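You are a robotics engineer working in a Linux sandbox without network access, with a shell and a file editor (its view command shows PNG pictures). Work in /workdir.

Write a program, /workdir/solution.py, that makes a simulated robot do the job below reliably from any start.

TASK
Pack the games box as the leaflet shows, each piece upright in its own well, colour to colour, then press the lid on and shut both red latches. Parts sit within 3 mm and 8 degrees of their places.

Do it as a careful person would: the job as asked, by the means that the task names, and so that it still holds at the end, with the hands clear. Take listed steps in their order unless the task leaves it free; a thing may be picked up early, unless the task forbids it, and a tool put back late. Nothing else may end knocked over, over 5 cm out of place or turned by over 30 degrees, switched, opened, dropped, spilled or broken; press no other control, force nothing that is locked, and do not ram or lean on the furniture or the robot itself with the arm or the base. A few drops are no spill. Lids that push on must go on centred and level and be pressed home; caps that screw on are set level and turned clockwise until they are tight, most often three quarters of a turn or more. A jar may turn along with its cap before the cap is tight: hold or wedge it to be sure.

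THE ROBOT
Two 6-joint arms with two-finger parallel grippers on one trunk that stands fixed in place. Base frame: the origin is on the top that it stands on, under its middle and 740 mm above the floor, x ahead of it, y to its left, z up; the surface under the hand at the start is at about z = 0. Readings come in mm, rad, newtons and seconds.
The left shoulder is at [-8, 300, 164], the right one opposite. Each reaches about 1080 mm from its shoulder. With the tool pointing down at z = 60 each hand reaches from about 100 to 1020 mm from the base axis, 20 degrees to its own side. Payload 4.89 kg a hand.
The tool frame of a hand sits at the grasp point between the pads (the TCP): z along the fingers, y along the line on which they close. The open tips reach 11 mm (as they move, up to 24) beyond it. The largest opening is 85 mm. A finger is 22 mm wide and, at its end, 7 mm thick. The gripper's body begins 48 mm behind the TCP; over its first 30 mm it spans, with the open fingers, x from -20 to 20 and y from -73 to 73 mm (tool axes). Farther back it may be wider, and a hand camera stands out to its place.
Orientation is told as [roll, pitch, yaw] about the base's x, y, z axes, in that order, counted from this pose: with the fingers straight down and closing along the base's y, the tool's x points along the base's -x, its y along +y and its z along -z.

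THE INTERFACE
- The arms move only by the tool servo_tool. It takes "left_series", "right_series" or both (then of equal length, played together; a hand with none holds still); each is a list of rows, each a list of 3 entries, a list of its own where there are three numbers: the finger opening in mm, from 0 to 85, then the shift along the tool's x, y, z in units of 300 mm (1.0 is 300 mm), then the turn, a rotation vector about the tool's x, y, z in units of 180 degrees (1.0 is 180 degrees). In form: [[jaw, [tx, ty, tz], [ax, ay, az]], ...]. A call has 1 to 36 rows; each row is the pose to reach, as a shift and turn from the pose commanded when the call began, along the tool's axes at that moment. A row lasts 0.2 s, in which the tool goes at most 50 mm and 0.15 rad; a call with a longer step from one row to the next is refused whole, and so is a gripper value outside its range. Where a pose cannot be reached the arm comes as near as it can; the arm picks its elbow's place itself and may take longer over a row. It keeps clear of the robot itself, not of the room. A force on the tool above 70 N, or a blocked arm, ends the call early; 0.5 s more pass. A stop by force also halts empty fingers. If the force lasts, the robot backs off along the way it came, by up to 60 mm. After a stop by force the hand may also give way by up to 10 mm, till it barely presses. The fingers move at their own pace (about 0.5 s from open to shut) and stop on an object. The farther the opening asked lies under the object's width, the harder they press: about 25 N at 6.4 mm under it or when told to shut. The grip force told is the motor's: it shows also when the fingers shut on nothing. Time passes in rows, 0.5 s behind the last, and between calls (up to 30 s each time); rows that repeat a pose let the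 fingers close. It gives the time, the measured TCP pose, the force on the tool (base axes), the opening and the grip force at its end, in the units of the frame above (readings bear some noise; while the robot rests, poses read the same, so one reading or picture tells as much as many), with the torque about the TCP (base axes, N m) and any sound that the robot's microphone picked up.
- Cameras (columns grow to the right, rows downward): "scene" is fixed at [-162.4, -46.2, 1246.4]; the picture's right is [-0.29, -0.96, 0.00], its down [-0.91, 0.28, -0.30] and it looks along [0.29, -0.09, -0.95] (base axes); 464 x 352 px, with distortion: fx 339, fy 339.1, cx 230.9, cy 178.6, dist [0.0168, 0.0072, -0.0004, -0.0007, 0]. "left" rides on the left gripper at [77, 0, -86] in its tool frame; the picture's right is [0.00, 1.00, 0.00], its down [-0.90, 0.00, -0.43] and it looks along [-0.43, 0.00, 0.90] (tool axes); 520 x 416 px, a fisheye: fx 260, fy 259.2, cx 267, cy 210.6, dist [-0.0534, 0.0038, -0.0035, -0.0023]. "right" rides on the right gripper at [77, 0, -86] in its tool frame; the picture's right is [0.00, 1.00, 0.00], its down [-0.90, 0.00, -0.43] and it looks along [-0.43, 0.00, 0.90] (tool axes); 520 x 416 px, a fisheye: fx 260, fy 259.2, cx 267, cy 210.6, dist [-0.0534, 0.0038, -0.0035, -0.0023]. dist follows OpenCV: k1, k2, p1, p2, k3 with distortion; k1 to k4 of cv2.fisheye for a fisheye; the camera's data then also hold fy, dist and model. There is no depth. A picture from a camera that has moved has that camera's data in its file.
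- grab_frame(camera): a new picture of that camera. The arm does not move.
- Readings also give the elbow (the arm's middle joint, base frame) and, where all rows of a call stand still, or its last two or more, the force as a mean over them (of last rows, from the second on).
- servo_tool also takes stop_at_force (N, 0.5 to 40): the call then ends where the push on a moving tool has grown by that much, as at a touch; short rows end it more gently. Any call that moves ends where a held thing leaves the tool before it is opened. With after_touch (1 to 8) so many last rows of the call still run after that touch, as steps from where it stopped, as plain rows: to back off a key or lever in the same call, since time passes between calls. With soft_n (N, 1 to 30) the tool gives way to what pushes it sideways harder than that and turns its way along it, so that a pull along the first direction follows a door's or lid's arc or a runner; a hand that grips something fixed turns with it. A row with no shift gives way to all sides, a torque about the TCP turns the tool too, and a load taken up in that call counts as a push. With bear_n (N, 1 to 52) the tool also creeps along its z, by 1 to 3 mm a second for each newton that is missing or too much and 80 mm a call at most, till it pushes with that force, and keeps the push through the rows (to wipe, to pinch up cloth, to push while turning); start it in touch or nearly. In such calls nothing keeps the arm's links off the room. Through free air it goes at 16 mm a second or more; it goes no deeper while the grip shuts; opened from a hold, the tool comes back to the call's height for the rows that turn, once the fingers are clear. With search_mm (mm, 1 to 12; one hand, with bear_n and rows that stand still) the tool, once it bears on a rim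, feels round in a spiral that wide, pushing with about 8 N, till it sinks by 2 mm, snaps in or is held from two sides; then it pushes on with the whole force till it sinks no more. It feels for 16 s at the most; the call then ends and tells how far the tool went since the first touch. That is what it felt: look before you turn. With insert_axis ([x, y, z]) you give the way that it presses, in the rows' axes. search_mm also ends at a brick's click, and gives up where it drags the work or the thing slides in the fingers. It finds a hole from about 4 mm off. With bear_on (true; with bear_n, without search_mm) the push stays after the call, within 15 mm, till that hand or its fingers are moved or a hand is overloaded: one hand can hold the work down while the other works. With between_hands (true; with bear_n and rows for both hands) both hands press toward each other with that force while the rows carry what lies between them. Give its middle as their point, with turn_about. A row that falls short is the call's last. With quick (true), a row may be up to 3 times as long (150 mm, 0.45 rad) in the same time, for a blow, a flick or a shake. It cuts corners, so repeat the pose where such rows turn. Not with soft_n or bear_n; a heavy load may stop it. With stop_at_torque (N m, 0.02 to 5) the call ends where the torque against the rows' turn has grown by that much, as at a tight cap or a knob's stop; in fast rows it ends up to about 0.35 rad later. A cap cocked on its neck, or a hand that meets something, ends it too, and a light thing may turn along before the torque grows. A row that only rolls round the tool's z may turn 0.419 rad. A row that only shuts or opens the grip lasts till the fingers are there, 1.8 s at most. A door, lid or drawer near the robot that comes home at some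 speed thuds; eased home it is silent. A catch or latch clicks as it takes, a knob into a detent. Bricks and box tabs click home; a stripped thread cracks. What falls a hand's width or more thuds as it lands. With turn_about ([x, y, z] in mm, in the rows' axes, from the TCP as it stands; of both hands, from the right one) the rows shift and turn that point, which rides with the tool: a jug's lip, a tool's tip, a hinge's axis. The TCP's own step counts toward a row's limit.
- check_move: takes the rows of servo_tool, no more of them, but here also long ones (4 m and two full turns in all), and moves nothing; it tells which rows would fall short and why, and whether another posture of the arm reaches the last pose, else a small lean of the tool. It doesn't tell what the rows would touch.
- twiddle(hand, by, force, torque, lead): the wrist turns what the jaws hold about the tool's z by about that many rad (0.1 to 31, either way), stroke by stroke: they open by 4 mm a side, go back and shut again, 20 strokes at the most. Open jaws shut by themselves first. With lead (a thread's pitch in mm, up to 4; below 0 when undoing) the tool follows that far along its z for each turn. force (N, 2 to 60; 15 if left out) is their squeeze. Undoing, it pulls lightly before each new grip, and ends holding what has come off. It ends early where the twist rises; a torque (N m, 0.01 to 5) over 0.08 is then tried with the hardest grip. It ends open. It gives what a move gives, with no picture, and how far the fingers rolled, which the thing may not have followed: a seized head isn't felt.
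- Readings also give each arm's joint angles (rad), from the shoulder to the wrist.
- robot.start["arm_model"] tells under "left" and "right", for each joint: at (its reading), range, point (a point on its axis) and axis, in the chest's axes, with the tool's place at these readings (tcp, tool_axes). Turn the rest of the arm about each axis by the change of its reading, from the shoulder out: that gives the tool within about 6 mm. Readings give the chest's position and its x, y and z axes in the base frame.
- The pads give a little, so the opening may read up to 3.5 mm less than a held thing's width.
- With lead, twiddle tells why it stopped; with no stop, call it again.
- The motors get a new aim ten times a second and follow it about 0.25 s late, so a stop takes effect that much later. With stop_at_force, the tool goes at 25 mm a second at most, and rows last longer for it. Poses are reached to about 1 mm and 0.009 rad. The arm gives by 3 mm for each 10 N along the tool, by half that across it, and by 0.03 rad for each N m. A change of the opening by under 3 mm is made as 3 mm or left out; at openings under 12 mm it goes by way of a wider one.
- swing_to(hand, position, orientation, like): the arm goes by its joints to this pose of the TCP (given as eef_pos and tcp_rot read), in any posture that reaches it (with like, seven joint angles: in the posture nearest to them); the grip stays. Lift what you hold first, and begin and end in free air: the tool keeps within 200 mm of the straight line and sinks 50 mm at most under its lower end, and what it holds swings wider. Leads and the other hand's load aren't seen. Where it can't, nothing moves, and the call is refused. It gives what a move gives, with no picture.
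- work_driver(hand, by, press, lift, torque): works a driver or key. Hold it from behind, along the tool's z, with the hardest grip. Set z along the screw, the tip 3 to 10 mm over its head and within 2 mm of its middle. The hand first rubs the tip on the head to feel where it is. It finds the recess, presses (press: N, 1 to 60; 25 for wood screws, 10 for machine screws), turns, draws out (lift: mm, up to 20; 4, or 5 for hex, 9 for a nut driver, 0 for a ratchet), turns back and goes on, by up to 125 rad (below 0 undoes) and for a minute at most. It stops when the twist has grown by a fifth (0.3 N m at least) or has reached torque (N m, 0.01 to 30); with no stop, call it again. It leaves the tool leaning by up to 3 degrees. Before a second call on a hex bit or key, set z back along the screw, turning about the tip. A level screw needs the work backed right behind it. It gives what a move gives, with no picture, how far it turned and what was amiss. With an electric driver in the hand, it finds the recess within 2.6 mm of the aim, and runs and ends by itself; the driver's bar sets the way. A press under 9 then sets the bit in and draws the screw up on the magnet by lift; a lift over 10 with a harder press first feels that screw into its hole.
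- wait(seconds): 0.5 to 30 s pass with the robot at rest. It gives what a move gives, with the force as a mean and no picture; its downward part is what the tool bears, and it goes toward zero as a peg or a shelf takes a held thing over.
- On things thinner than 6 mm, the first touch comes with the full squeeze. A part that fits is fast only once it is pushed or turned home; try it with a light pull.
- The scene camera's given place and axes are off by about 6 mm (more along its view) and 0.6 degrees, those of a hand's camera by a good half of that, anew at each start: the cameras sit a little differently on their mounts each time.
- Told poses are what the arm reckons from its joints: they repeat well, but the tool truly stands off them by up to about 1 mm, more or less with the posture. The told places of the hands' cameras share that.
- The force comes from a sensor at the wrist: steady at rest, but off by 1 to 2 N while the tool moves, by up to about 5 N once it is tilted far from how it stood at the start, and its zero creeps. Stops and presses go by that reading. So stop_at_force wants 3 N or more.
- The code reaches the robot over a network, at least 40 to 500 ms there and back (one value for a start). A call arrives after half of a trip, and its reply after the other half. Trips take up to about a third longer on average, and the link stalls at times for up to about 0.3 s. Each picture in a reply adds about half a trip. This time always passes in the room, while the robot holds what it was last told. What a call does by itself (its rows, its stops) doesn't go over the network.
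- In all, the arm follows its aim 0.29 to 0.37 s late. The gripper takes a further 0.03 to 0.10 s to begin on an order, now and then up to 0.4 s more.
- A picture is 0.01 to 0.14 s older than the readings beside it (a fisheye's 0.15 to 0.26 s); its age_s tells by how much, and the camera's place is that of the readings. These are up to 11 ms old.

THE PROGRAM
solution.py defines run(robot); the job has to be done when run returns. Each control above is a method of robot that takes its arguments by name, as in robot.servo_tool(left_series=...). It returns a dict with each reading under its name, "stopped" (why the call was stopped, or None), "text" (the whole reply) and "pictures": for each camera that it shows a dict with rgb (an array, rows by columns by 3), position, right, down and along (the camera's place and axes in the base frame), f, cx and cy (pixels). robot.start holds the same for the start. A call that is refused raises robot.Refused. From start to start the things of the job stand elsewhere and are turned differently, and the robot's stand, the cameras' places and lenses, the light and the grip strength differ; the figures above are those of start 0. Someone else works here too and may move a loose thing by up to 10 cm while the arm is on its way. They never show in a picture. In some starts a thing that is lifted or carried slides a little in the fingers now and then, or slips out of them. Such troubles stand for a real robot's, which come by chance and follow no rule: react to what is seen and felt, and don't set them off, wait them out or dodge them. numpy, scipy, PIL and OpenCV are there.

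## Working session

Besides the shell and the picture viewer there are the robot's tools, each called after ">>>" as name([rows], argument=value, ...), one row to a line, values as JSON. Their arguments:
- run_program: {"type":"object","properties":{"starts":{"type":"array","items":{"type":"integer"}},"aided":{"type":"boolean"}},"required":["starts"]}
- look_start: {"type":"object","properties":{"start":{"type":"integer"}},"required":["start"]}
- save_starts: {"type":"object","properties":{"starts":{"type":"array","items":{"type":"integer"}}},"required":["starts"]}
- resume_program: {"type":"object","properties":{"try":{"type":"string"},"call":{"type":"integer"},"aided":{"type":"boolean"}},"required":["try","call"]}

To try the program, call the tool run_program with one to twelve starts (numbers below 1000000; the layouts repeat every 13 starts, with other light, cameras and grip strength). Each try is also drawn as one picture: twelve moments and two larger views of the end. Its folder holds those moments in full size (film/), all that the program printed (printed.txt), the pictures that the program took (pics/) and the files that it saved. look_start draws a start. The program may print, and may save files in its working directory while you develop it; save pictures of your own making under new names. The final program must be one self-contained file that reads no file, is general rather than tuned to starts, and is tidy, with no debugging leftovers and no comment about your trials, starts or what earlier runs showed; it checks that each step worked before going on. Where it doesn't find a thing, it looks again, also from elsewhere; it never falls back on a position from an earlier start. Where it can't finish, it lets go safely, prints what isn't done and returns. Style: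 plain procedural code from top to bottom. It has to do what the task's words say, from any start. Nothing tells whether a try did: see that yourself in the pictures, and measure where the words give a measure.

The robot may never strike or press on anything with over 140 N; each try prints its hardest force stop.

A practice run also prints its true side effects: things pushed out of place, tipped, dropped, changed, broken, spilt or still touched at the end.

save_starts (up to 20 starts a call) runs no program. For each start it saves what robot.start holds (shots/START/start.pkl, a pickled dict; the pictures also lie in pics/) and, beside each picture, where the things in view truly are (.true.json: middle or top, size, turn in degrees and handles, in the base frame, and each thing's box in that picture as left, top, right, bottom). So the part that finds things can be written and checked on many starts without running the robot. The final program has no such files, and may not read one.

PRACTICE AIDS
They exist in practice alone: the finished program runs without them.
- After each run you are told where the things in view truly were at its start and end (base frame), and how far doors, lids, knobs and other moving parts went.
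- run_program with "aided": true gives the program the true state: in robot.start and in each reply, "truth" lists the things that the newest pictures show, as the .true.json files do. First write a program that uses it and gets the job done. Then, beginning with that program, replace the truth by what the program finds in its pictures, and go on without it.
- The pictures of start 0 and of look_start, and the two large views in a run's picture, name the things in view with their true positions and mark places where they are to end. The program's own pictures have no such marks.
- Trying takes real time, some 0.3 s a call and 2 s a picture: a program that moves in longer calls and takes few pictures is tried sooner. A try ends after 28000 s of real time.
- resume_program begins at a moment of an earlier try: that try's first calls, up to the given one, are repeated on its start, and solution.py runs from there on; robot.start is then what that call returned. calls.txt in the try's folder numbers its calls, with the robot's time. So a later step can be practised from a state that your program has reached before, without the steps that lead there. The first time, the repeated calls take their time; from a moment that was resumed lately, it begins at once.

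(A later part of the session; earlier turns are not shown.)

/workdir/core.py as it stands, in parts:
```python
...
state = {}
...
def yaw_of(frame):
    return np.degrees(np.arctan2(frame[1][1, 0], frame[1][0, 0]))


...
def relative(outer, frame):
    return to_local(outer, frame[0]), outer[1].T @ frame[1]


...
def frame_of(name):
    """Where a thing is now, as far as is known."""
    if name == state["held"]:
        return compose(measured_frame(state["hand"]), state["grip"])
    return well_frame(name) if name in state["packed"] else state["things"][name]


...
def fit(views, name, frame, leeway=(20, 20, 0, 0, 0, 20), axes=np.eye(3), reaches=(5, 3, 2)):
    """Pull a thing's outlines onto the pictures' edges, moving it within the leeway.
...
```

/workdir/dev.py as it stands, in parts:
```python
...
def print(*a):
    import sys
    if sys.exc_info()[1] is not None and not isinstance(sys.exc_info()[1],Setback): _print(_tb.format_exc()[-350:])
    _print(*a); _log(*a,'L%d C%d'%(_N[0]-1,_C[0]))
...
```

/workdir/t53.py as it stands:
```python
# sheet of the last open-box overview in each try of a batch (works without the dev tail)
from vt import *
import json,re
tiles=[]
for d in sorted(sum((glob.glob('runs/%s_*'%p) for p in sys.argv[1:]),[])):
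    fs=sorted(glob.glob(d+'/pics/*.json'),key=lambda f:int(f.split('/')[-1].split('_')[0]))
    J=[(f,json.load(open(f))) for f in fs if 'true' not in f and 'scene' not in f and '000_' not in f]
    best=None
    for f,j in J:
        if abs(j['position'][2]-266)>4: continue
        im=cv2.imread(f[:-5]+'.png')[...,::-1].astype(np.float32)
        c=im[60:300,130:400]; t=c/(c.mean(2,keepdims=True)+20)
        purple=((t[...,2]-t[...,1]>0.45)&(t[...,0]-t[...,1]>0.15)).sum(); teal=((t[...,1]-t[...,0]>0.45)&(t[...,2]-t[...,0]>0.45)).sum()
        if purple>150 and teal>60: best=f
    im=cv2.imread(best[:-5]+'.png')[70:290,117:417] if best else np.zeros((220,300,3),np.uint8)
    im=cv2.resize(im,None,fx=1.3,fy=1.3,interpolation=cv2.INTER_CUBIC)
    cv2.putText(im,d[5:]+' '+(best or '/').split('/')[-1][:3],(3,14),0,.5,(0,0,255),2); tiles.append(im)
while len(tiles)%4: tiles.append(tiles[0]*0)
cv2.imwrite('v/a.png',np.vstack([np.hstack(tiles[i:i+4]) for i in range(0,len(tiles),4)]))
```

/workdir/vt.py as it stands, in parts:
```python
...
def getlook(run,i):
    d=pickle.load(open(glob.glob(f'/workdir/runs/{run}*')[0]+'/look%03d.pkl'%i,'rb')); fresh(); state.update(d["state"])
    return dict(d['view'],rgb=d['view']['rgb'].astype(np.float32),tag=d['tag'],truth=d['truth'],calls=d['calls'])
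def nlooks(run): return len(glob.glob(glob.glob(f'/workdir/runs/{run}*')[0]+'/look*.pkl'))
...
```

View /workdir/v/a.png

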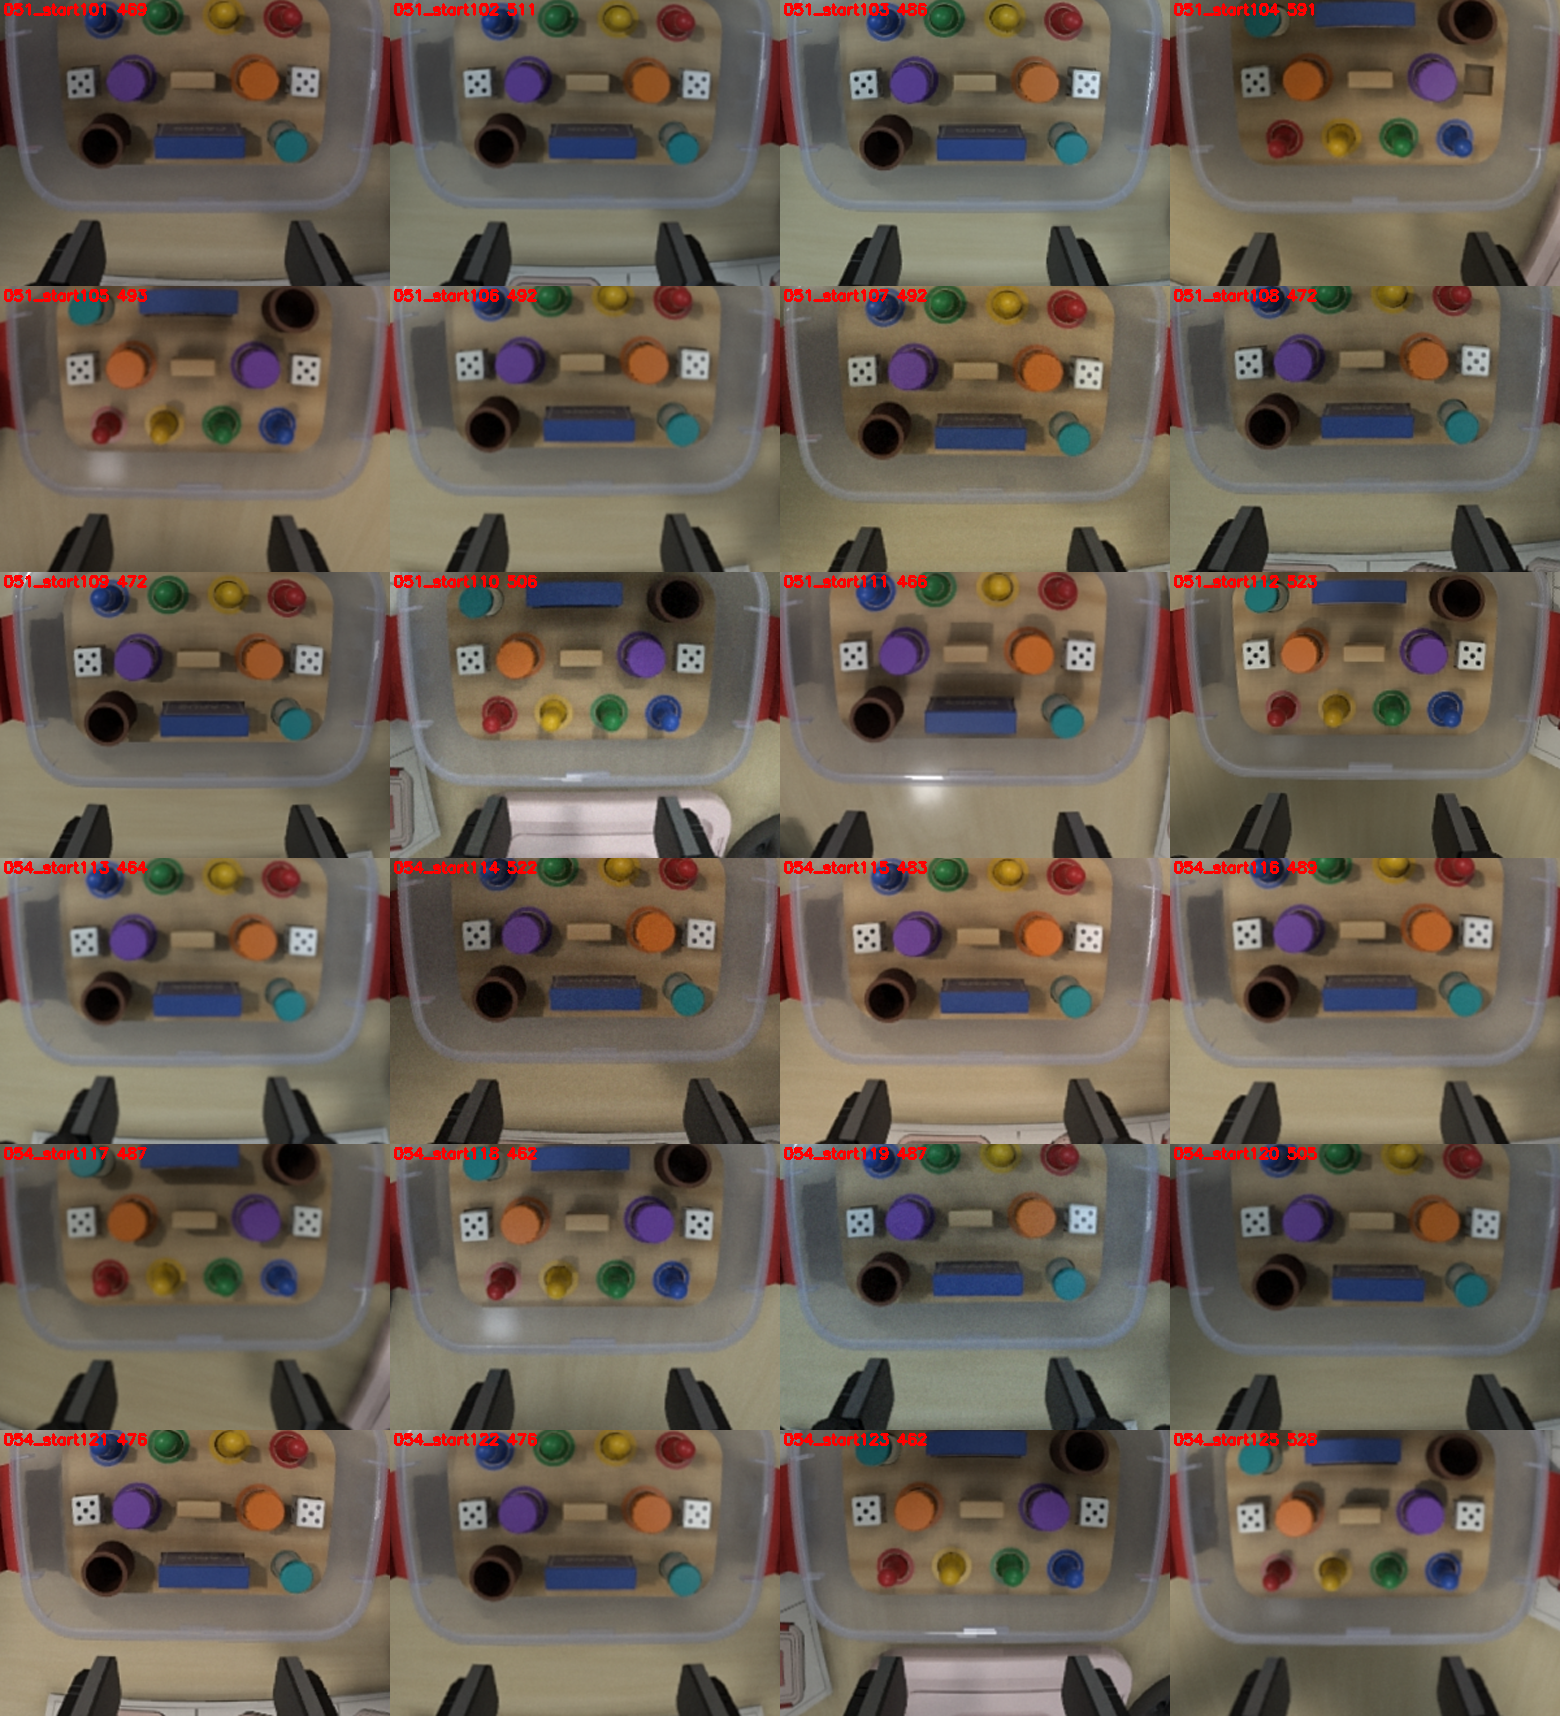

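```bash
cd /workdir && sed -i 's/\[70:290,117:417\]/[30:230,117:417]/; s/np.zeros((220,300,3)/np.zeros((200,300,3)/' t53.py && cat > t54.py <<'E'
from vt import *
for d in sorted(sum((glob.glob('runs/%s_*'%p) for p in sys.argv[1:]),[])):
    run=d[5:]; o=[]
    for i in range(nlooks(run)):
        v=getlook(run,i)
        if v['tag']=='look_over<observe' and frame_of('insert')[0][2]>2 and frame_of('lid')[0][2]<3 and 'lid' not in state['upset']:
            if 'cards' in state['things']: state['things']['card pack']=state['things'].pop('cards'); state['packed']=['card pack' if p=='cards' else p for p in state['packed']]
            b,sb,_=fit([v],'box',frame_of('box')); n,sn,_=fit([v],'insert',frame_of('insert')); r=relative(b,n)
            o.append('%s%d(%4.1f,%4.1f,%4.1f)'%(v['hand'][0],len(state['packed']),*r[0][:2],yaw_of(r)))
    print(run[4:],*o)
E
python t54.py 049 054
```

```text
start61 r0(-0.2, 0.1, 0.0) r11( 0.6, 0.2, 0.2) l11( 0.6, 0.2, 0.1) l11( 0.7, 0.2, 0.2)
start62 r0(-0.5, 0.6,-0.1) l11(-0.4, 0.4,-0.2) r11(-0.2, 0.7,-0.2) l11(-0.4, 0.4,-0.3)
start63 r0(-0.3,-0.4, 0.2) l11(-0.3,-0.4,-0.0) r11(-0.5,-0.3, 0.1) l11(-0.3,-0.4, 0.0)
start64 r0( 0.3, 1.0,-0.2) r11(-1.1, 1.7,-0.2) l11(-0.8, 1.5,-0.4) l11(-0.8, 1.4,-0.4)
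start65 r0(-0.6,-0.7,-0.6) r11(-0.7, 0.3,-0.4) l11(-0.5, 0.4,-0.4) l11(-0.5, 0.3,-0.4)
start66 r0( 0.1, 0.4,-0.1) r11( 0.1, 0.7, 0.0) l11(-0.2, 0.4, 0.1) l11(-0.2, 0.3, 0.1)
start67 r0(-0.3, 0.7,-0.2) l11(-0.5, 1.2,-0.4) r11(-0.8, 1.3,-0.4) l11(-0.6, 1.2,-0.4)
start68 r0( 0.2, 0.5,-0.2) r11(-0.7, 1.0,-0.2) l11(-0.4, 0.7,-0.4) l11(-0.3, 0.8,-0.4)
start69 r0( 0.2, 0.8, 0.1) l11( 0.0, 0.7, 0.2) r11( 0.3, 0.9, 0.3) l11(-0.0, 0.7, 0.3)
start70 r0(-0.3, 0.5, 0.3) l11( 0.2, 0.6, 0.2) r11(-0.1, 0.9, 0.2) l11( 0.1, 0.7, 0.2)
start71 r0( 0.1,-0.2,-0.0) l11( 0.3, 0.7, 0.3) r11( 0.0, 0.3, 0.0) r11(-0.0, 0.2, 0.0)
start72 r0(-0.3, 1.3, 0.1) l11(-1.3, 1.0, 0.3) r11(-0.6, 0.9, 0.4) l11(-0.2, 1.1, 0.2)
start113 r0( 0.1, 1.5,-0.1) r11(-0.4, 1.8,-0.2) l11(-0.0, 1.7,-0.3) l11( 0.1, 1.6,-0.3)
start114 r0( 0.4,-0.0, 0.1) l11(-0.5, 1.9,-0.1) r11(-0.4, 1.9,-0.1) l11(-0.5, 1.8,-0.1)
start115 r0(-1.2, 0.6,-0.0) l11(-1.5, 0.4, 0.1) r11(-1.6, 0.6, 0.2) l11(-1.5, 0.5, 0.1)
start116 r0(-0.8,-0.0, 0.2) r11( 0.2,-0.4,-0.1) l11( 0.3,-0.6,-0.1) l11( 0.4,-0.7,-0.1)
start117 r0( 0.6,-0.8,-0.2) r11( 0.1,-1.1,-0.0) l11( 0.2,-1.1,-0.0) l11( 0.2,-1.1,-0.0)
start118 r0(-0.5,-0.0, 0.2) r11( 0.4, 0.5,-0.4) l11( 0.2, 0.0,-0.3) l11( 0.2,-0.1,-0.3)
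start119 r0(-0.4,-0.2, 0.2) l11(-0.5, 0.1, 0.2) r11(-0.2, 0.0, 0.1) l11(-0.3,-0.0, 0.2)
start120 r0(-0.2, 0.2,-0.1) r11(-0.8,-0.9, 0.1) l11(-0.5,-0.9, 0.0) l11(-0.6,-0.9, 0.1)
start121 r0(-0.8,-0.3,-0.0) r11( 0.0, 0.6, 0.1) l11(-0.1, 0.5, 0.1) l11(-0.1, 0.4, 0.1)
start122 r0( 0.0,-0.3,-0.1) l11( 0.5,-0.2,-0.2) r11( 0.5, 0.0,-0.3) l11( 0.5,-0.2,-0.3)
start123 r0( 0.2,-1.0,-0.2) l11(-0.3,-0.8,-0.1) r11( 0.2,-0.9,-0.1) r11( 0.2,-0.9,-0.1)
start125 r0(-0.8,-0.1, 0.2) l11(-1.6, 0.3, 0.1) r11(-1.4, 0.4, 0.1) l11(-1.7, 0.3, 0.1)
```

```bash
cd /workdir && ls && cat mk.sh && wc -l src/*.py solution.py && grep -n "def " src/p7_job.py
```

```text
c1.py
c2.py
cam.py
core.py
dev.py
ds.py
e11.py
e12.py
e13.py
e14.py
e15.py
e16.py
e17.py
e18.py
e19.py
e20.py
e21.py
e22.py
e23.py
e24.py
e25.py
e26.py
e27.py
e28.py
e30.py
e31.py
e32.py
ed.py
explib.py
final_a.py
hv.py
inj.py
lay.py
m1.py
m2.py
m3.py
m4.npy
mk.sh
mounts.pkl
o1.txt
o2.txt
pics
res.sh
runs
shots
shp.py
solution.py
src
src_v1
src_v2
src_v3
start0
t1.py
t10.py
t11.py
t12.py
t13.py
t14.py
t15.py
t16.py
t17.py
t18.py
t19.py
t2.py
t20.py
t21.py
t22.py
t23.py
t24.py
t25.py
t26.py
t27.py
t28.py
t29.py
t3.py
t30.py
t31.py
t32.py
t33.py
t34.py
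t35.py
t36.py
t37.py
t38.py
t39.py
t4.py
t40.py
t41.py
t42.py
t43.py
t44.py
t45.py
t46.py
t47.py
t48.py
t49.py
t5.py
t50.py
t51.py
t52.py
t53.py
t54.py
t6.py
t7.py
t8.py
t9.py
things.pkl
up.py
v
vt.py
#!/bin/bash
cd /workdir; cat src/p[1-9]_*.py > core.py
if [ "$1" = final ]; then cp core.py solution.py; else cat core.py dev.py $1 > solution.py; fi
python -m pyflakes core.py 2>/dev/null; python -c "import solution"
   139 src/p1_head.py
   183 src/p2_things.py
   472 src/p3_see.py
   148 src/p4_plan.py
   140 src/p5_move.py
   487 src/p6_hold.py
   308 src/p7_job.py
  1936 solution.py
  3813 total
5:def find_everything(robot):
18:def grip_seen(robot, hand):
32:def pack_insert(robot):
56:def sits_in_well(view, name):
61:def fills_well(view, name):
72:def insert_seen(view):
79:def pose_in_well(name, turn):
83:def pack_piece(robot, name):
111:def pack_pieces(robot):
116:def check_contents(robot):
128:def put_lid_on(robot):
148:def roomiest(hand, place, yaw):
155:def press_lid(robot):
167:def latch_stroke(box, end, aside, yaw):
174:def plan_latch(box, end):
187:def box_under_lid():
191:def drag_box(robot, shift):
201:def make_room(robot, end):
217:def latch_state(view, end):
228:def raise_latch(robot, hand, poses):
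238:def snap_latch(robot, end):
249:def shut_latches(robot):
267:def return_box(robot):
278:def attempt(robot, step, *details):
293:def run(robot):
```

```bash
cd /workdir && cat src/p7_job.py && cat src/p6_hold.py
```

```text
# ---------------------------------------------------------------- the job

def find_everything(robot):
    views = []
    for hand in ("left", "right"):
        own = list(survey_views(robot, hand))
        state["table"][hand] = table_colour(own)
        views += own
    for name in ("leaflet", "ball", "lid", "box", "insert", "card pack", *list(PIECES)[:-1]):
        find(name, views)
    for name in ("leaflet", "lid", "box", "insert", *PIECES):
        if name not in state["things"]:
            search(robot, name)


def grip_seen(robot, hand):
    """Look whether the held thing has slid in the fingers, and correct the grip. Returns the view."""
    view, name, tool = look(robot, hand), state["held"], measured_frame(hand)
    if not holds(hand, name, state["grip"]):
        raise Setback(f"the {name} is no longer held properly")
    if name not in PIECES:
        fits = [fit([view], name, frame_of(name), (15, 2, 10, 1, 20, 2), tool[1], reaches)
                for reaches in ((5, 3, 2), (16, 10, 5, 3, 2))]
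        frame, support, _ = max(fits, key=lambda result: result[1])
        if support > 0.5:
            state["grip"] = relative(tool, frame)
    return view


def pack_insert(robot):
    if "insert" in state["upset"]:
        examine(robot, "insert")
    hand = hand_for("insert")
    bring_in(robot, hand)
    view = observe(robot, hand, "box")
    if label_end(view) > 0:
        state["things"]["box"] = turned(frame_of("box"), 180)
    goal = compose(frame_of("box"), flat_frame(0, 0, BOX_FLOOR, 0))
    hand = take(robot, "insert", [goal])
    lift_out(robot, hand, 30)
    travel(robot, hand, shifted(pose_for(goal, state["grip"]), z=75))
    grip_seen(robot, hand)
    pose = pose_for(goal, state["grip"])
    slide(robot, hand, shifted(pose, z=70))
    if lower(robot, hand, pose, 12, force=4) > 3:
        raise Setback("the insert does not go down into the box")
    release(robot, hand, goal)
    view = observe(robot, hand, "insert")
    if not seen_again(view, "box") or gap_between(frame_of("box"), frame_of("insert")) > 3:
        raise Setback("the insert is not in the middle of the box")
    state["box_under_insert"] = relative(frame_of("insert"), frame_of("box"))


def sits_in_well(view, name):
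    frame, support, _ = fit([view], name, well_frame(name), (6, 6, 0, 0, 0, 0), reaches=(3, 2))
    return support > 0.4 and gap_between(frame, well_frame(name)) < 2.5


def fills_well(view, name):
    """Whether a piece's colour shows all the way up from its well."""
    radius, _, height, _ = SIZES[kind_of(name)]
    levels = {"pawn": (12, 34), "shaker": (20, 30)}.get(kind_of(name), [height])
    rings = [to_base(well_frame(name), disc(min(0.5 * radius, 5), level)) for level in levels]
    colours = colours_at(view, pixels(view, np.array(rings)))
    if name == "shaker":
        return np.median(colours.mean(2)) < 0.2
    return likeness(colours, PIECES[name][1]).mean(1).min() > 0.4


def insert_seen(view):
    """Correct the frames of the insert and the box round it by a close view. Tells whether it shows."""
    seen = seen_again(view, "insert")
    state["things"]["box"] = compose(frame_of("insert"), state["box_under_insert"])
    return seen


def pose_in_well(name, turn):
    return pose_for(compose(well_frame(name), turn), state["grip"])


def pack_piece(robot, name):
    if name in state["upset"]:
        stand_up(robot, name)
        if is_home(name):
            note_packed(name)
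            return
    hand = take(robot, name, alike_frames(name, well_frame(name)))
    lift_out(robot, hand, 20)
    turn = relative(well_frame(name), best_goal(hand, name, state["grip"], alike_frames(name, well_frame(name)))[1])
    travel(robot, hand, shifted(pose_in_well(name, turn), z=HOVER + 10))
    if not insert_seen(grip_seen(robot, hand)):
        if not insert_seen(look_over(robot, hand, "insert")):
            raise Setback("the insert is not to be seen")
        travel(robot, hand, shifted(pose_in_well(name, turn), z=HOVER + 10))
    pose = pose_in_well(name, turn)
    slide(robot, hand, shifted(pose, z=HOVER))
    if ease_in(robot, hand, pose, WELL_DEPTH + 3, force=6) > 7:
        raise Setback(f"the {name} does not go into its well")
    release(robot, hand, well_frame(name), HOVER + 10)
    note_packed(name)
    view = look(robot, hand)
    if not insert_seen(view):
        view = observe(robot, hand, "insert")
    if not (sits_in_well(view, name) or fills_well(view, name)):
        note_astray(name)
        raise Setback(f"the {name} does not stand in its well")


def pack_pieces(robot):
    for name in PIECES:
        attempt(robot, pack_piece, name)


def check_contents(robot):
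    """Look over the packed insert with each camera, and pack whatever is not in its well."""
    views = [observe(robot, hand, "insert") for hand in (OTHER[state["hand"]], state["hand"])]
    state["things"]["box"] = compose(frame_of("insert"), state["box_under_insert"])
    for name in PIECES:
        if name in state["packed"] and not any(fills_well(view, name) for view in views):
            note_astray(name)
    for name in PIECES:
        if name not in state["packed"]:
            pack_piece(robot, name)


def put_lid_on(robot):
    seat = flat_frame(0, 0, LID_SEAT, 0)
    if "lid" in state["upset"]:
        examine(robot, "lid")
    if frame_of("lid")[0][2] < 3:
        observe(robot, plan_grip("lid", alike_frames("lid", compose(frame_of("box"), seat)))[0], "box")
    goals = alike_frames("lid", compose(frame_of("box"), seat))
    hand = take(robot, "lid", goals)
    lift_out(robot, hand, 15)
    goal = best_goal(hand, "lid", state["grip"], goals)[1]
    travel(robot, hand, shifted(pose_for(goal, state["grip"]), z=38), heights=(0, 140, 170, 210), keep=12)
    grip_seen(robot, hand)
    pose = pose_for(goal, state["grip"])
    if ease_in(robot, hand, pose, 20, force=12) > 4:
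        raise Setback("the lid does not go down onto the box")
    release(robot, hand, goal, 30)
    state["origins"]["lid"] = None
    state["upset"].discard("lid")


def roomiest(hand, place, yaw):
    """The better of the two opposite poses for pressing on the covered box with shut fingers."""
    poses = np.array([hand_pose(*place, yaw + turn) for turn in (0, 180)])
    room = room_above(hand, poses, 0, obstacles("lid", "box", "insert", *PIECES))
    return poses[np.argmax(np.minimum(room, 20) - 0.01 * np.abs(unwound(hand, poses)[:, 3] - measured_pose(hand)[3]))]


def press_lid(robot):
    hand, lid = state["hand"], frame_of("lid")
    pose = roomiest(hand, to_base(lid, [0, 0, STRAP_HEIGHT + tip_reach(0)]), yaw_of(lid))
    travel(robot, hand, shifted(pose, z=20), opening=0, heights=[0, 150])
    slide(robot, hand, shifted(pose, z=-12), step=1.5, stop_at_force=22)
    height = measured_pose(hand)[2] - pose[2]
    rise(robot, hand, 40)
    if height > 1.5:
        raise Setback("the lid is not home")
    state["box_home"] = frame_of("box")


def latch_stroke(box, end, aside, yaw):
    """The poses in which a finger's edge scoops a latch up and round, and pushes it home."""
    hinge = latch_frame(box, end, 0)
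    return np.array([hand_pose(*to_base(hinge, [out + 11, aside, up + 24]), yaw_of(hinge) + yaw)
                     for out, up in LATCH_PATH])


def plan_latch(box, end):
    """The best way to work one latch of a box that stands so: (room, hand, poses)."""
    solids = obstacles("box", "lid", "insert", *PIECES)
    options = []
    for hand in SIDE:
        for aside in (0, -20, 20):
            for yaw in (0, 180):
                poses = latch_stroke(box, end, aside, yaw)
                room = clearance(hand, np.vstack([shifted(poses[0], z=70), poses[::3]]), 20, solids).min()
                options.append((min(room, 12) - 0.1 * abs(aside) - 3 * (hand != state["hand"]), room, hand, poses))
    return max(options, key=lambda option: option[0])[1:]


def box_under_lid():
    return compose(frame_of("lid"), flat_frame(0, 0, -LID_SEAT, 0))


def drag_box(robot, shift):
    """Slide the covered box over the table by its lid's strap."""
    lid = frame_of("lid")
    goal = (lid[0] + shift, lid[1])
    hand = take(robot, "lid", [goal])
    slide(robot, hand, shifted(measured_pose(hand), *shift), step=4, stop_at_force=15)
    release(robot, hand, frame_of("lid"))
    state["things"]["box"] = box_under_lid()


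def make_room(robot, end):
    """Move the box by the least that lets a hand at a latch, and if possible at both."""
    box = frame_of("box")
    solids = obstacles("box", "lid", "insert", *PIECES) + robot_feet()
    shifts = [about_z(angle) @ [distance, 0, 0] for distance in range(10, 81, 10) for angle in range(0, 360, 45)]
    for ends in ((-1, 1), [end]):
        for shift in shifts:
            there = (box[0] + shift, box[1])
            balls = moved_balls(there, balls_of("box"))
            clear = (distance_to(solids, balls[:, :3]) > balls[:, 3]).all()
            if clear and all(plan_latch(there, side)[0] > 7 for side in ends):
                drag_box(robot, shift)
                return
    raise Setback("there is no room at the latches")


def latch_state(view, end):
    """Whether a latch is shut, raised or open, by how far its red hook reaches in over the lid."""
    reach = np.arange(-24, 4, 0.25)
    patch = np.stack(np.broadcast_arrays(reach, np.arange(-30, 31, 3)[:, None], HOOK_HEIGHT), -1)
    colours = colours_at(view, pixels(view, to_base(latch_frame(frame_of("box"), end, 0), patch))).mean(0)
    redness = colours @ [1, -0.5, -0.5]
    redness -= redness[:12].mean()
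    edge = reach[np.argmax(redness > max(0.5 * redness.max(), 0.08))] if redness.max() > 0.08 else 0
    return "shut" if edge < -13.9 else "raised" if edge < -7.5 else "open"


def raise_latch(robot, hand, poses):
    bring_in(robot, hand)
    travel(robot, hand, shifted(poses[0], z=70), opening=20)
    if slide(robot, hand, poses[0], step=5, stop_at_force=6):
        raise Setback("the fingers met something beside the latch")
    play(robot, hand, poses[1:], stop_at_force=8)
    slide(robot, hand, poses[-3])
    rise(robot, hand, 25)


def snap_latch(robot, end):
    """Bear on a raised latch's hook and roll it over its catch; a level push would only shove the box."""
    hand, hinge = state["hand"], latch_frame(frame_of("box"), end, 0)
    pose = roomiest(hand, to_base(hinge, [-0.5, 0, HOOK_HEIGHT + 5 + tip_reach(0)]), yaw_of(hinge))
    travel(robot, hand, shifted(pose, z=15), opening=0, heights=[0, 150])
    settle(robot, hand, pose)
    stroke = [shifted(pose, *(-inward * hinge[1][:, 0])) for inward in [0] * 6 + [1, 2, 3, 4, 5, 5.5, 5.5]]
    play(robot, hand, stroke, bear_n=8)
    rise(robot, hand, 30)


def shut_latches(robot):
    for _ in range(8):
        view = observe(robot, state["hand"], "lid")
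        state["things"]["box"] = box_under_lid()
        ends = {latch_state(view, end): end for end in (1, -1)}
        if "raised" in ends:
            snap_latch(robot, ends["raised"])
        elif "open" in ends:
            room, hand, poses = plan_latch(frame_of("box"), ends["open"])
            if room < 4:
                make_room(robot, ends["open"])
            else:
                raise_latch(robot, hand, poses)
        else:
            return
    raise Setback("a latch is still open")


def return_box(robot):
    """Slide the box back if it had to be moved for its latches."""
    for _ in range(3):
        shift = (state["box_home"][0] - frame_of("box")[0]) * [1, 1, 0]
        if np.linalg.norm(shift) < 20:
            return
        drag_box(robot, shift)
        shut_latches(robot)
    raise Setback("the box is not back in its place")


def attempt(robot, step, *details):
    """Do a step, with a few more goes if it meets a setback. Tells whether it worked."""
    goes, state["daring"] = GOES, 0
    while goes > 0:
        try:
            if goes < GOES or state["held"]:
                let_go(robot)
            step(robot, *details)
            return True
        except Exception as trouble:
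            print("Setback:", trouble)
            goes -= 0.25 if isinstance(trouble, OutOfReach) else 1
    return False


def run(robot):
    state.update(reading=robot.start, hand=None, held=None, things={}, origins={}, packed=[], upset=set(), examined=[],
                 table={}, calibrated=set(), jaw=dict.fromkeys(SIDE, 85.0), pictures=dict.fromkeys(SIDE, 0),
                 barred={hand: [] for hand in SIDE}, bias={hand: np.zeros(3) for hand in SIDE},
                 mount={hand: np.zeros(6) for hand in SIDE})
    steps = [("finding the things", find_everything), ("the insert", pack_insert), ("the pieces", pack_pieces),
             ("the check of the pieces", check_contents), ("the lid", put_lid_on), ("pressing the lid home", press_lid),
             ("the latches", shut_latches), ("sliding the box back", return_box)]
    while steps and attempt(robot, steps[0][1]):
        steps.pop(0)
    attempt(robot, let_go)
    if steps:
        unpacked = [name for name in PIECES if name not in state["packed"]]
        print("Not done:", ", ".join(unpacked + [label for label, _ in steps]))
    else:
        print("The box is packed, its lid is on and both latches are shut.")


# ---------------------------------------------------------------- looking about

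def viewpoints(hand, place, height, yaws, aside=0, back=0):
    """The clear poses, for these yaws, from which the camera looks down on a place."""
    offset = [0.25 * height - back, aside, 0]
    poses = np.array([hand_pose(*(place + about_z(yaw) @ offset)[:2], height, yaw) for yaw in yaws])
    return poses[clearance(hand, poses, 70, obstacles()) > 10]


def hand_for(name):
    """The hand that reaches farthest round a thing."""
    yaws = np.arange(0, 360, 30)
    return max(SIDE, key=lambda hand: len(viewpoints(hand, frame_of(name)[0], 135, yaws)) + 2 * (hand == state["hand"]))


def look_over(robot, hand, name):
    """Look at the whole of the box, or of what is in or on it, with its length across the picture."""
    yaw = yaw_of(frame_of(name))
    poses = viewpoints(hand, frame_of(name)[0], 180, [yaw - 90, yaw + 90, yaw, yaw + 180])[:2]
    if not len(poses):
        raise Setback(f"no clear view of the {name}")
    effort = np.abs(unwound(hand, poses)[:, 3] - measured_pose(hand)[3]) + 9 * np.abs(wrap(poses[:, 3] - yaw - 90, 180))
    travel(robot, hand, poses[effort.argmin()], opening=None if state["held"] else max(state["jaw"][hand], 60))
    return look(robot, hand)


def survey_views(robot, hand):
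    use_hand(robot, hand)
    for x, y, yaw in SURVEY[hand]:
        travel(robot, hand, hand_pose(x, y, SURVEY_HEIGHT, yaw, 15), heights=[SURVEY_HEIGHT])
        yield look(robot, hand)


def search(robot, name):
    """Look for a thing round its last known place, then all over the table."""
    hand, views = state["hand"], []
    if name in state["things"]:
        for pose in viewpoints(hand, frame_of(name)[0], 220, measured_pose(hand)[3] + np.array([0, 120, -120])):
            travel(robot, hand, pose, opening=70)
< truncated lines 350-491 >
...= lean - 90 * np.sign(lean) if inverted and abs(lean) > 20 else lean
            aside = -6 * np.clip(lying / 30, -1, 1)
            reach = (depth - (11 - abs(aside)) * abs(np.sin(np.radians(lying)))) / np.cos(np.radians(lying))
            pose = hand_pose(0, 0, 0, yaw, lean)
            pose[:3] = point - tool_axes(pose) @ [aside, 0, tip_reach(width) - min(reach, 11)]
            pose[2] = max(pose[2], floor + 1 + tip_drop(width, lean))
            yield pose, width, 6 * (axis == 2) + 0.1 * abs(wrap(lean, 90)) + 0.5 * (inset - 7)


def grips_askew(name):
    """Rough ways to take a fallen piece by its middle, good enough to carry it into the open."""
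    frame = frame_of(name)
    middle = middle_of(name, frame)
    tips = max(max(levels_under(name, middle)) + 1, middle[2] - 8)
    for yaw, lean in product(range(0, 360, 10), (0, 20, 40, -20)):
        axes = tool_axes(hand_pose(0, 0, 0, yaw, lean))
        grip = relative((middle, axes), frame)
        width, squareness = width_in(name, grip), bearing_of(name, grip).max()
        if is_askew(name, grip) and squareness > 0.78 and width < 68:
            place = middle - (tip_reach(width) - 6) * axes[:, 2]
            yield hand_pose(*place[:2], tips + tip_drop(width, lean), yaw, lean), width, 60 - 50 * squareness


def grips_on(name):
    """The ways to take a thing, as rows: pose, opening beforehand, and what speaks against it."""
    fallen = name in PIECES and tilt_of(frame_of(name)) > 1
    grips = [*grips_on_fallen(name), *grips_askew(name)] if fallen else list(grips_from_above(name))
    return np.array([[*pose, round(width) + spare, drawback + SPARE - spare]
                     for spare in (SPARE, RELEASE) for pose, width, drawback in grips]).reshape(-1, 8)


def room_above(hand, poses, opening, solids, load=None):
    """The room at each pose and on the way down to it."""
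    return np.min([clearance(hand, shifted(poses, z=up), opening, solids, load) for up in (0, 20, HOVER)], axis=0)


def best_goal(hand, name, grip, goals):
    """Of the goals for a thing held so, the one with most room and the best view: (merit, goal)."""
    poses = np.array([pose_for(goal, grip) for goal in goals])
    now = pose_for(frame_of(name), grip)
    usual, leeway = (now[4:], 3) if is_askew(name, grip) else ([12, 0], [62, 15])
    possible = np.nonzero((np.abs(poses[:, 4:] - usual) < leeway).all(1))[0]
    if not len(possible):
        return -np.inf, goals[0]
    poses = poses[possible]
    load = moved_balls(grip, balls_of(name)) if name not in PIECES else None
    solids = obstacles(name) if name in PIECES else obstacles(name, "box", "insert", *state["packed"])
    room = room_above(hand, poses, width_in(name, grip) + RELEASE, solids, load)
    cameras = poses[:, :3] + tool_axes(poses) @ CAMERA_PLACE
    merit = np.minimum(room, 7) - 0.02 * np.linalg.norm((cameras - frame_of("box")[0])[:, :2], axis=1)
    merit -= 0.01 * np.abs(wrap(poses[:, 3] - now[3]))
    merit[room < 1.5] = -np.inf
    return merit.max(), goals[possible[merit.argmax()]]


def best_grip(name, goals):
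    """The hand, pose and opening for taking a thing that leave most room, here and at one of its goals."""
    grips = grips_on(name)
    solids = [part for part in obstacles(name, *(["box"] if name == "lid" else []))
              if distance_to([part], frame_of(name)[0][None])[0] < 350]
    options = []
    for hand in SIDE:
        stretch = 0.04 * max(np.linalg.norm(frame_of(name)[0][:2] - BASE[hand]) - 600, 0)
        for opening in set(grips[:, 6]):
            poses, drawbacks = grips[grips[:, 6] == opening, :6], grips[grips[:, 6] == opening, 7]
            room = room_above(hand, poses, opening, solids)
            turns = np.abs(unwound(hand, poses)[:, 3] - measured_pose(hand)[3])
            merits = np.minimum(2 * room, 12 + room / 2).clip(max=18) - drawbacks - stretch
            merits -= 0.015 * turns if hand == state["hand"] else 7
            options += [(merit, hand, pose, opening) for merit, pose in zip(merits[room > 1.5], poses[room > 1.5])]
    best = (-np.inf,)
    for merit, hand, pose, opening in sorted(options, key=lambda option: -option[0])[:400]:
        if merit + 6 < best[0]:
            break
        merit += best_goal(hand, name, relative(tool_frame(pose), frame_of(name)), goals)[0]
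        if merit > best[0]:
            best = (merit, hand, pose, opening)
    return best[1:]


def plan_grip(name, goals):
    """The best grip; if there is none, the arm may come nearer to the robot's body, as far as the robot allows."""
    while not (plan := best_grip(name, goals)):
        if state["daring"] >= DARING:
            state["upset"].add(name)
            raise Setback(f"no room to take the {name}")
        state["daring"] += 10
    return plan


def lower(robot, hand, pose, last, force=3.0):
    """Go down to a pose, exactly over it for the last mm and up to a touch. Returns the height left."""
    if not slide(robot, hand, shifted(pose, z=last), step=5, stop_at_force=force + 2):
        settle(robot, hand, shifted(pose, z=last))
        slide(robot, hand, shifted(pose, z=-3), step=1.2, stop_at_force=force)
    return measured_pose(hand)[2] - pose[2]


def ease_in(robot, hand, pose, last, force):
    """Lower the held thing into its place; if it catches on the rim, feel for the way in. Returns the height left."""
    height = lower(robot, hand, pose, last, force / 2)
    if height > 1.5:
        slide(robot, hand, shifted(pose, z=-1), step=1.2, stop_at_force=force)
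    if measured_pose(hand)[2] - pose[2] > 1.5:
        still, down = [[0, [0, 0, 0], [0, 0, 0]]] * 3, (measured_frame(hand)[1].T @ [0, 0, -1]).tolist()
        state["reading"] = robot.servo_tool(**{hand + "_series": still}, bear_n=force, search_mm=4, insert_axis=down)
    return measured_pose(hand)[2] - pose[2]


def rise(robot, hand, height):
    slide(robot, hand, shifted(measured_pose(hand), z=height), step=15, checked=False)


def holds(hand, name, grip):
    if is_askew(name, grip):
        return measured_width(hand) > 8
    return abs(measured_width(hand) - width_in(name, grip) + 0.5) < 3


def lift_out(robot, hand, height):
    """Raise the held thing; if it stands under or against something, draw it aside first."""
    name = state["held"]
    pose, frame = measured_pose(hand), state["things"][name]
    balls = moved_balls(frame, balls_of(name))
    shifts = np.array([about_z(angle) @ [length, 0, 0] for length in range(0, 21, 5) for angle in range(0, 360, 30)])
    rising = balls[:, :3] + shifts[:, None, None] + np.arange(0, 61, 10)[:, None, None] * [0, 0, 1]
    room = np.minimum((distance_to(obstacles() + robot_feet(), rising) - balls[:, 3]).min((1, 2)),
                      room_above(hand, pose + np.pad(shifts, ((0, 0), (0, 3))), measured_width(hand), obstacles()))
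    on_table = tilt_of(frame) < 1 and frame[0][2] < 3
    wanted = 3 if name in PIECES else 12 if on_table else -np.inf
    shift = shifts[np.argmax(np.minimum(room, wanted) - 0.1 * np.linalg.norm(shifts, axis=1))]
    if shift.any():
        slide(robot, hand, shifted(pose, *shift[:2], 0.7), step=4)
    if on_table or name in PIECES:
        state["origins"][name] = (frame[0] + shift, frame[1])
    rise(robot, hand, height)


def take(robot, name, goals):
    """Look at a thing from just above and shut the fingers on it. Returns the hand."""
    hover = 100 if name == "lid" else HOVER
    hand, pose, opening = plan_grip(name, goals)
    for _ in range(5):
        bring_in(robot, hand)
        travel(robot, hand, shifted(pose, z=hover), opening)
        view = look(robot, hand)
        if name not in state["upset"] and not seen_again(view, name):
            state["upset"].add(name)
            raise Setback(f"the {name} is not to be seen in its place")
        for other in PIECES.keys() - {name, *state["packed"], *state["upset"]}:
            if gap_between(frame_of(other), frame_of(name)) < 150:
                seen_again(view, other)
        aimed_hand, aimed = hand, pose
        hand, pose, opening = plan_grip(name, goals)
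        if hand == aimed_hand and np.linalg.norm([*(pose - aimed)[:3], *wrap(pose - aimed)[3:]]) < 12:
            break
    else:
        raise Setback(f"the {name} does not stay in one place")
    state["upset"].add(name)
    state["jaw"][hand] = float(opening)
    slide(robot, hand, shifted(pose, z=hover))
    if slide(robot, hand, pose, step=5, stop_at_force=5):
        if measured_pose(hand)[2] > pose[2] + 3:
            raise Setback(f"the fingers met something over the {name}")
        pose[2] = measured_pose(hand)[2] + 1
    settle(robot, hand, pose)
    if np.linalg.norm(measured_pose(hand)[:3] - pose[:3]) > 2.5:
        raise Setback(f"the fingers did not get round the {name}")
    set_jaw(robot, hand, 0)
    place, axes = relative(measured_frame(hand), frame_of(name))[0], relative(tool_frame(pose), frame_of(name))[1]
    place[1] = -(half_sizes(name)[2] * axes[1, 2])
    if not holds(hand, name, (place, axes)):
        set_jaw(robot, hand, opening)
        raise Setback(f"the fingers missed the {name}")
    state.update(held=name, grip=(place, axes))
    return hand


def release(robot, hand, frame, height=HOVER):
    """Let go of the thing, which now rests in this frame, and go up from it."""
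    name = state["held"]
    set_jaw(robot, hand, width_in(name, state["grip"]) + RELEASE)
    state["things"][name], state["held"] = frame, None
    rise(robot, hand, height)


def set_down(robot, hand, goal):
    """Carry the held thing to a goal in the open, and leave it there."""
    pose = pose_for(goal, state["grip"])
    if gap_between(frame_of(state["held"]), goal) > 5 or np.abs(wrap(pose - measured_pose(hand))[3:]).max() > 3:
        travel(robot, hand, shifted(pose, z=30))
    lower(robot, hand, pose, 12)
    release(robot, hand, goal)


def let_go(robot):
    """After a setback: put back what the hand still holds, and lift the hand clear."""
    hand = state["hand"]
    if hand is None:
        return
    state["reading"] = robot.wait(seconds=1)
    if state["held"]:
        set_down(robot, hand, state["origins"].get(state["held"]) or frame_of(state["held"]))
    rise(robot, hand, max(150 - measured_pose(hand)[2], 0))


def free_places(name):
    """A few places on the table, well within reach, with most room around them."""
    places = np.mgrid[180:520:20, -360:380:20, 0:1].reshape(3, -1).T.astype(float)
    room = distance_to(obstacles(name) + robot_feet(), places + [0, 0, 20])
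    merit = np.minimum(room, 130) - 0.05 * np.linalg.norm(places - frame_of(name)[0], axis=1)
    chosen = []
    for place in places[room > 45][np.argsort(-merit[room > 45])]:
        if len(chosen) < 3 and all(np.linalg.norm(place - other) > 70 for other in chosen):
            chosen.append(place)
    return chosen


def push_free(robot, name):
    """With shut fingers, push a piece that they cannot get round over the table to where it has more room."""
    frame, solids = frame_of(name), obstacles(name)
    middle, balls = middle_of(name, frame), moved_balls(frame, balls_of(name))
    options = []
    for angle in range(0, 360, 30) if levels_under(name, middle) == [0] else ():
        way = about_z(angle)[:, 0]
        path = balls[:, :3] + np.arange(0, 41, 10)[:, None, None] * way
        room = (distance_to(solids + robot_feet(), path) - balls[:, 3]).min(1)
        behind = middle - way * (((middle - balls[:, :3]) @ way + balls[:, 3]).max() + 14)
        starts = np.array([hand_pose(*behind[:2], 2 + tip_drop(0, lean), angle + turn, lean)
                           for turn in range(0, 360, 90) for lean in (0, 25, 50, -25)])
        starts[:, :2] -= tip_reach(0) * tool_axes(starts)[:, :2, 2]
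        for hand in SIDE:
            hand_room = room_above(hand, starts, 0, obstacles())
            for step in range(1, len(room)):
                ends = shifted(starts, *way * (10 * step + 5))
                hand_room = np.minimum(hand_room, room_above(hand, ends, 0, solids))
                if room[:step + 1].min() > min(room[0], 0) - 2 and hand_room.max() > 1:
                    best = np.argmax(np.minimum(hand_room, 6) - 0.01 * np.abs(starts[:, 4]))
                    merit = room[step] + step + (hand == state["hand"]) - 0.1 * abs(starts[best, 4])
                    options.append((merit, hand, starts[best], ends[best]))
    if not options:
        raise Setback(f"no room to take or push the {name}")
    _, hand, start, end = max(options, key=lambda option: option[0])
    bring_in(robot, hand)
    travel(robot, hand, shifted(start, z=HOVER), opening=0)
    if not slide(robot, hand, start, step=5, stop_at_force=4):
        slide(robot, hand, end, step=4, stop_at_force=4)
    rise(robot, hand, HOVER)


def open_goals(name):
    """The stances in the open, as nearly upright as can be, to which one grip can bring a piece."""
    places, half = free_places(name), half_sizes(name)
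    choices = [[frame for place in places for frame in resting_frames(name, place, tilt, 30)] for tilt in (0, 90, 180)]
    choices.append([resting_frame(half, place, about_z(turn) @ frame_of(name)[1])
                    for place in places for turn in range(0, 360, 30)])
    for daring in sorted({state["daring"], DARING}):
        state["daring"] = daring
        for goals in choices:
            if goals and best_grip(name, goals):
                return goals
    return []


def in_the_way(name):
    """A standing piece that alone keeps the fingers from this one, and can itself be taken."""
    for other in PIECES:
        near = gap_between(frame_of(other), frame_of(name)) < 70
        if near and other not in (name, *state["upset"]) and open_goals(other):
            frame = state["things"].pop(other)
            freed = open_goals(name)
            state["things"][other] = frame
            if freed:
                return other
    return None


def set_aside(robot, name):
    if name in state["packed"]:
        note_astray(name)
    goals = open_goals(name)
    hand = take(robot, name, goals)
    lift_out(robot, hand, 20)
    set_down(robot, hand, best_goal(hand, name, state["grip"], goals)[1])


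def is_home(name):
    offset = to_local(well_frame(name), frame_of(name)[0])
    return np.hypot(*offset[:2]) < 2.5 and offset[2] < 3


def stand_up(robot, name):
    """Bring a piece that may have fallen back onto its foot, in a place from which it can be packed."""
    for _ in range(6):
        examine(robot, name)
        roomy = distance_to(obstacles(name) + robot_feet(), middle_of(name, frame_of(name))) > 45
        upright = tilt_of(frame_of(name)) < 1
        if upright and (roomy or is_home(name) or best_grip(name, alike_frames(name, well_frame(name)))):
            return
        movable = name if open_goals(name) else in_the_way(name)
        if movable:
            set_aside(robot, movable)
        else:
            push_free(robot, name)
    raise Setback(f"the {name} does not stay on its foot")
```

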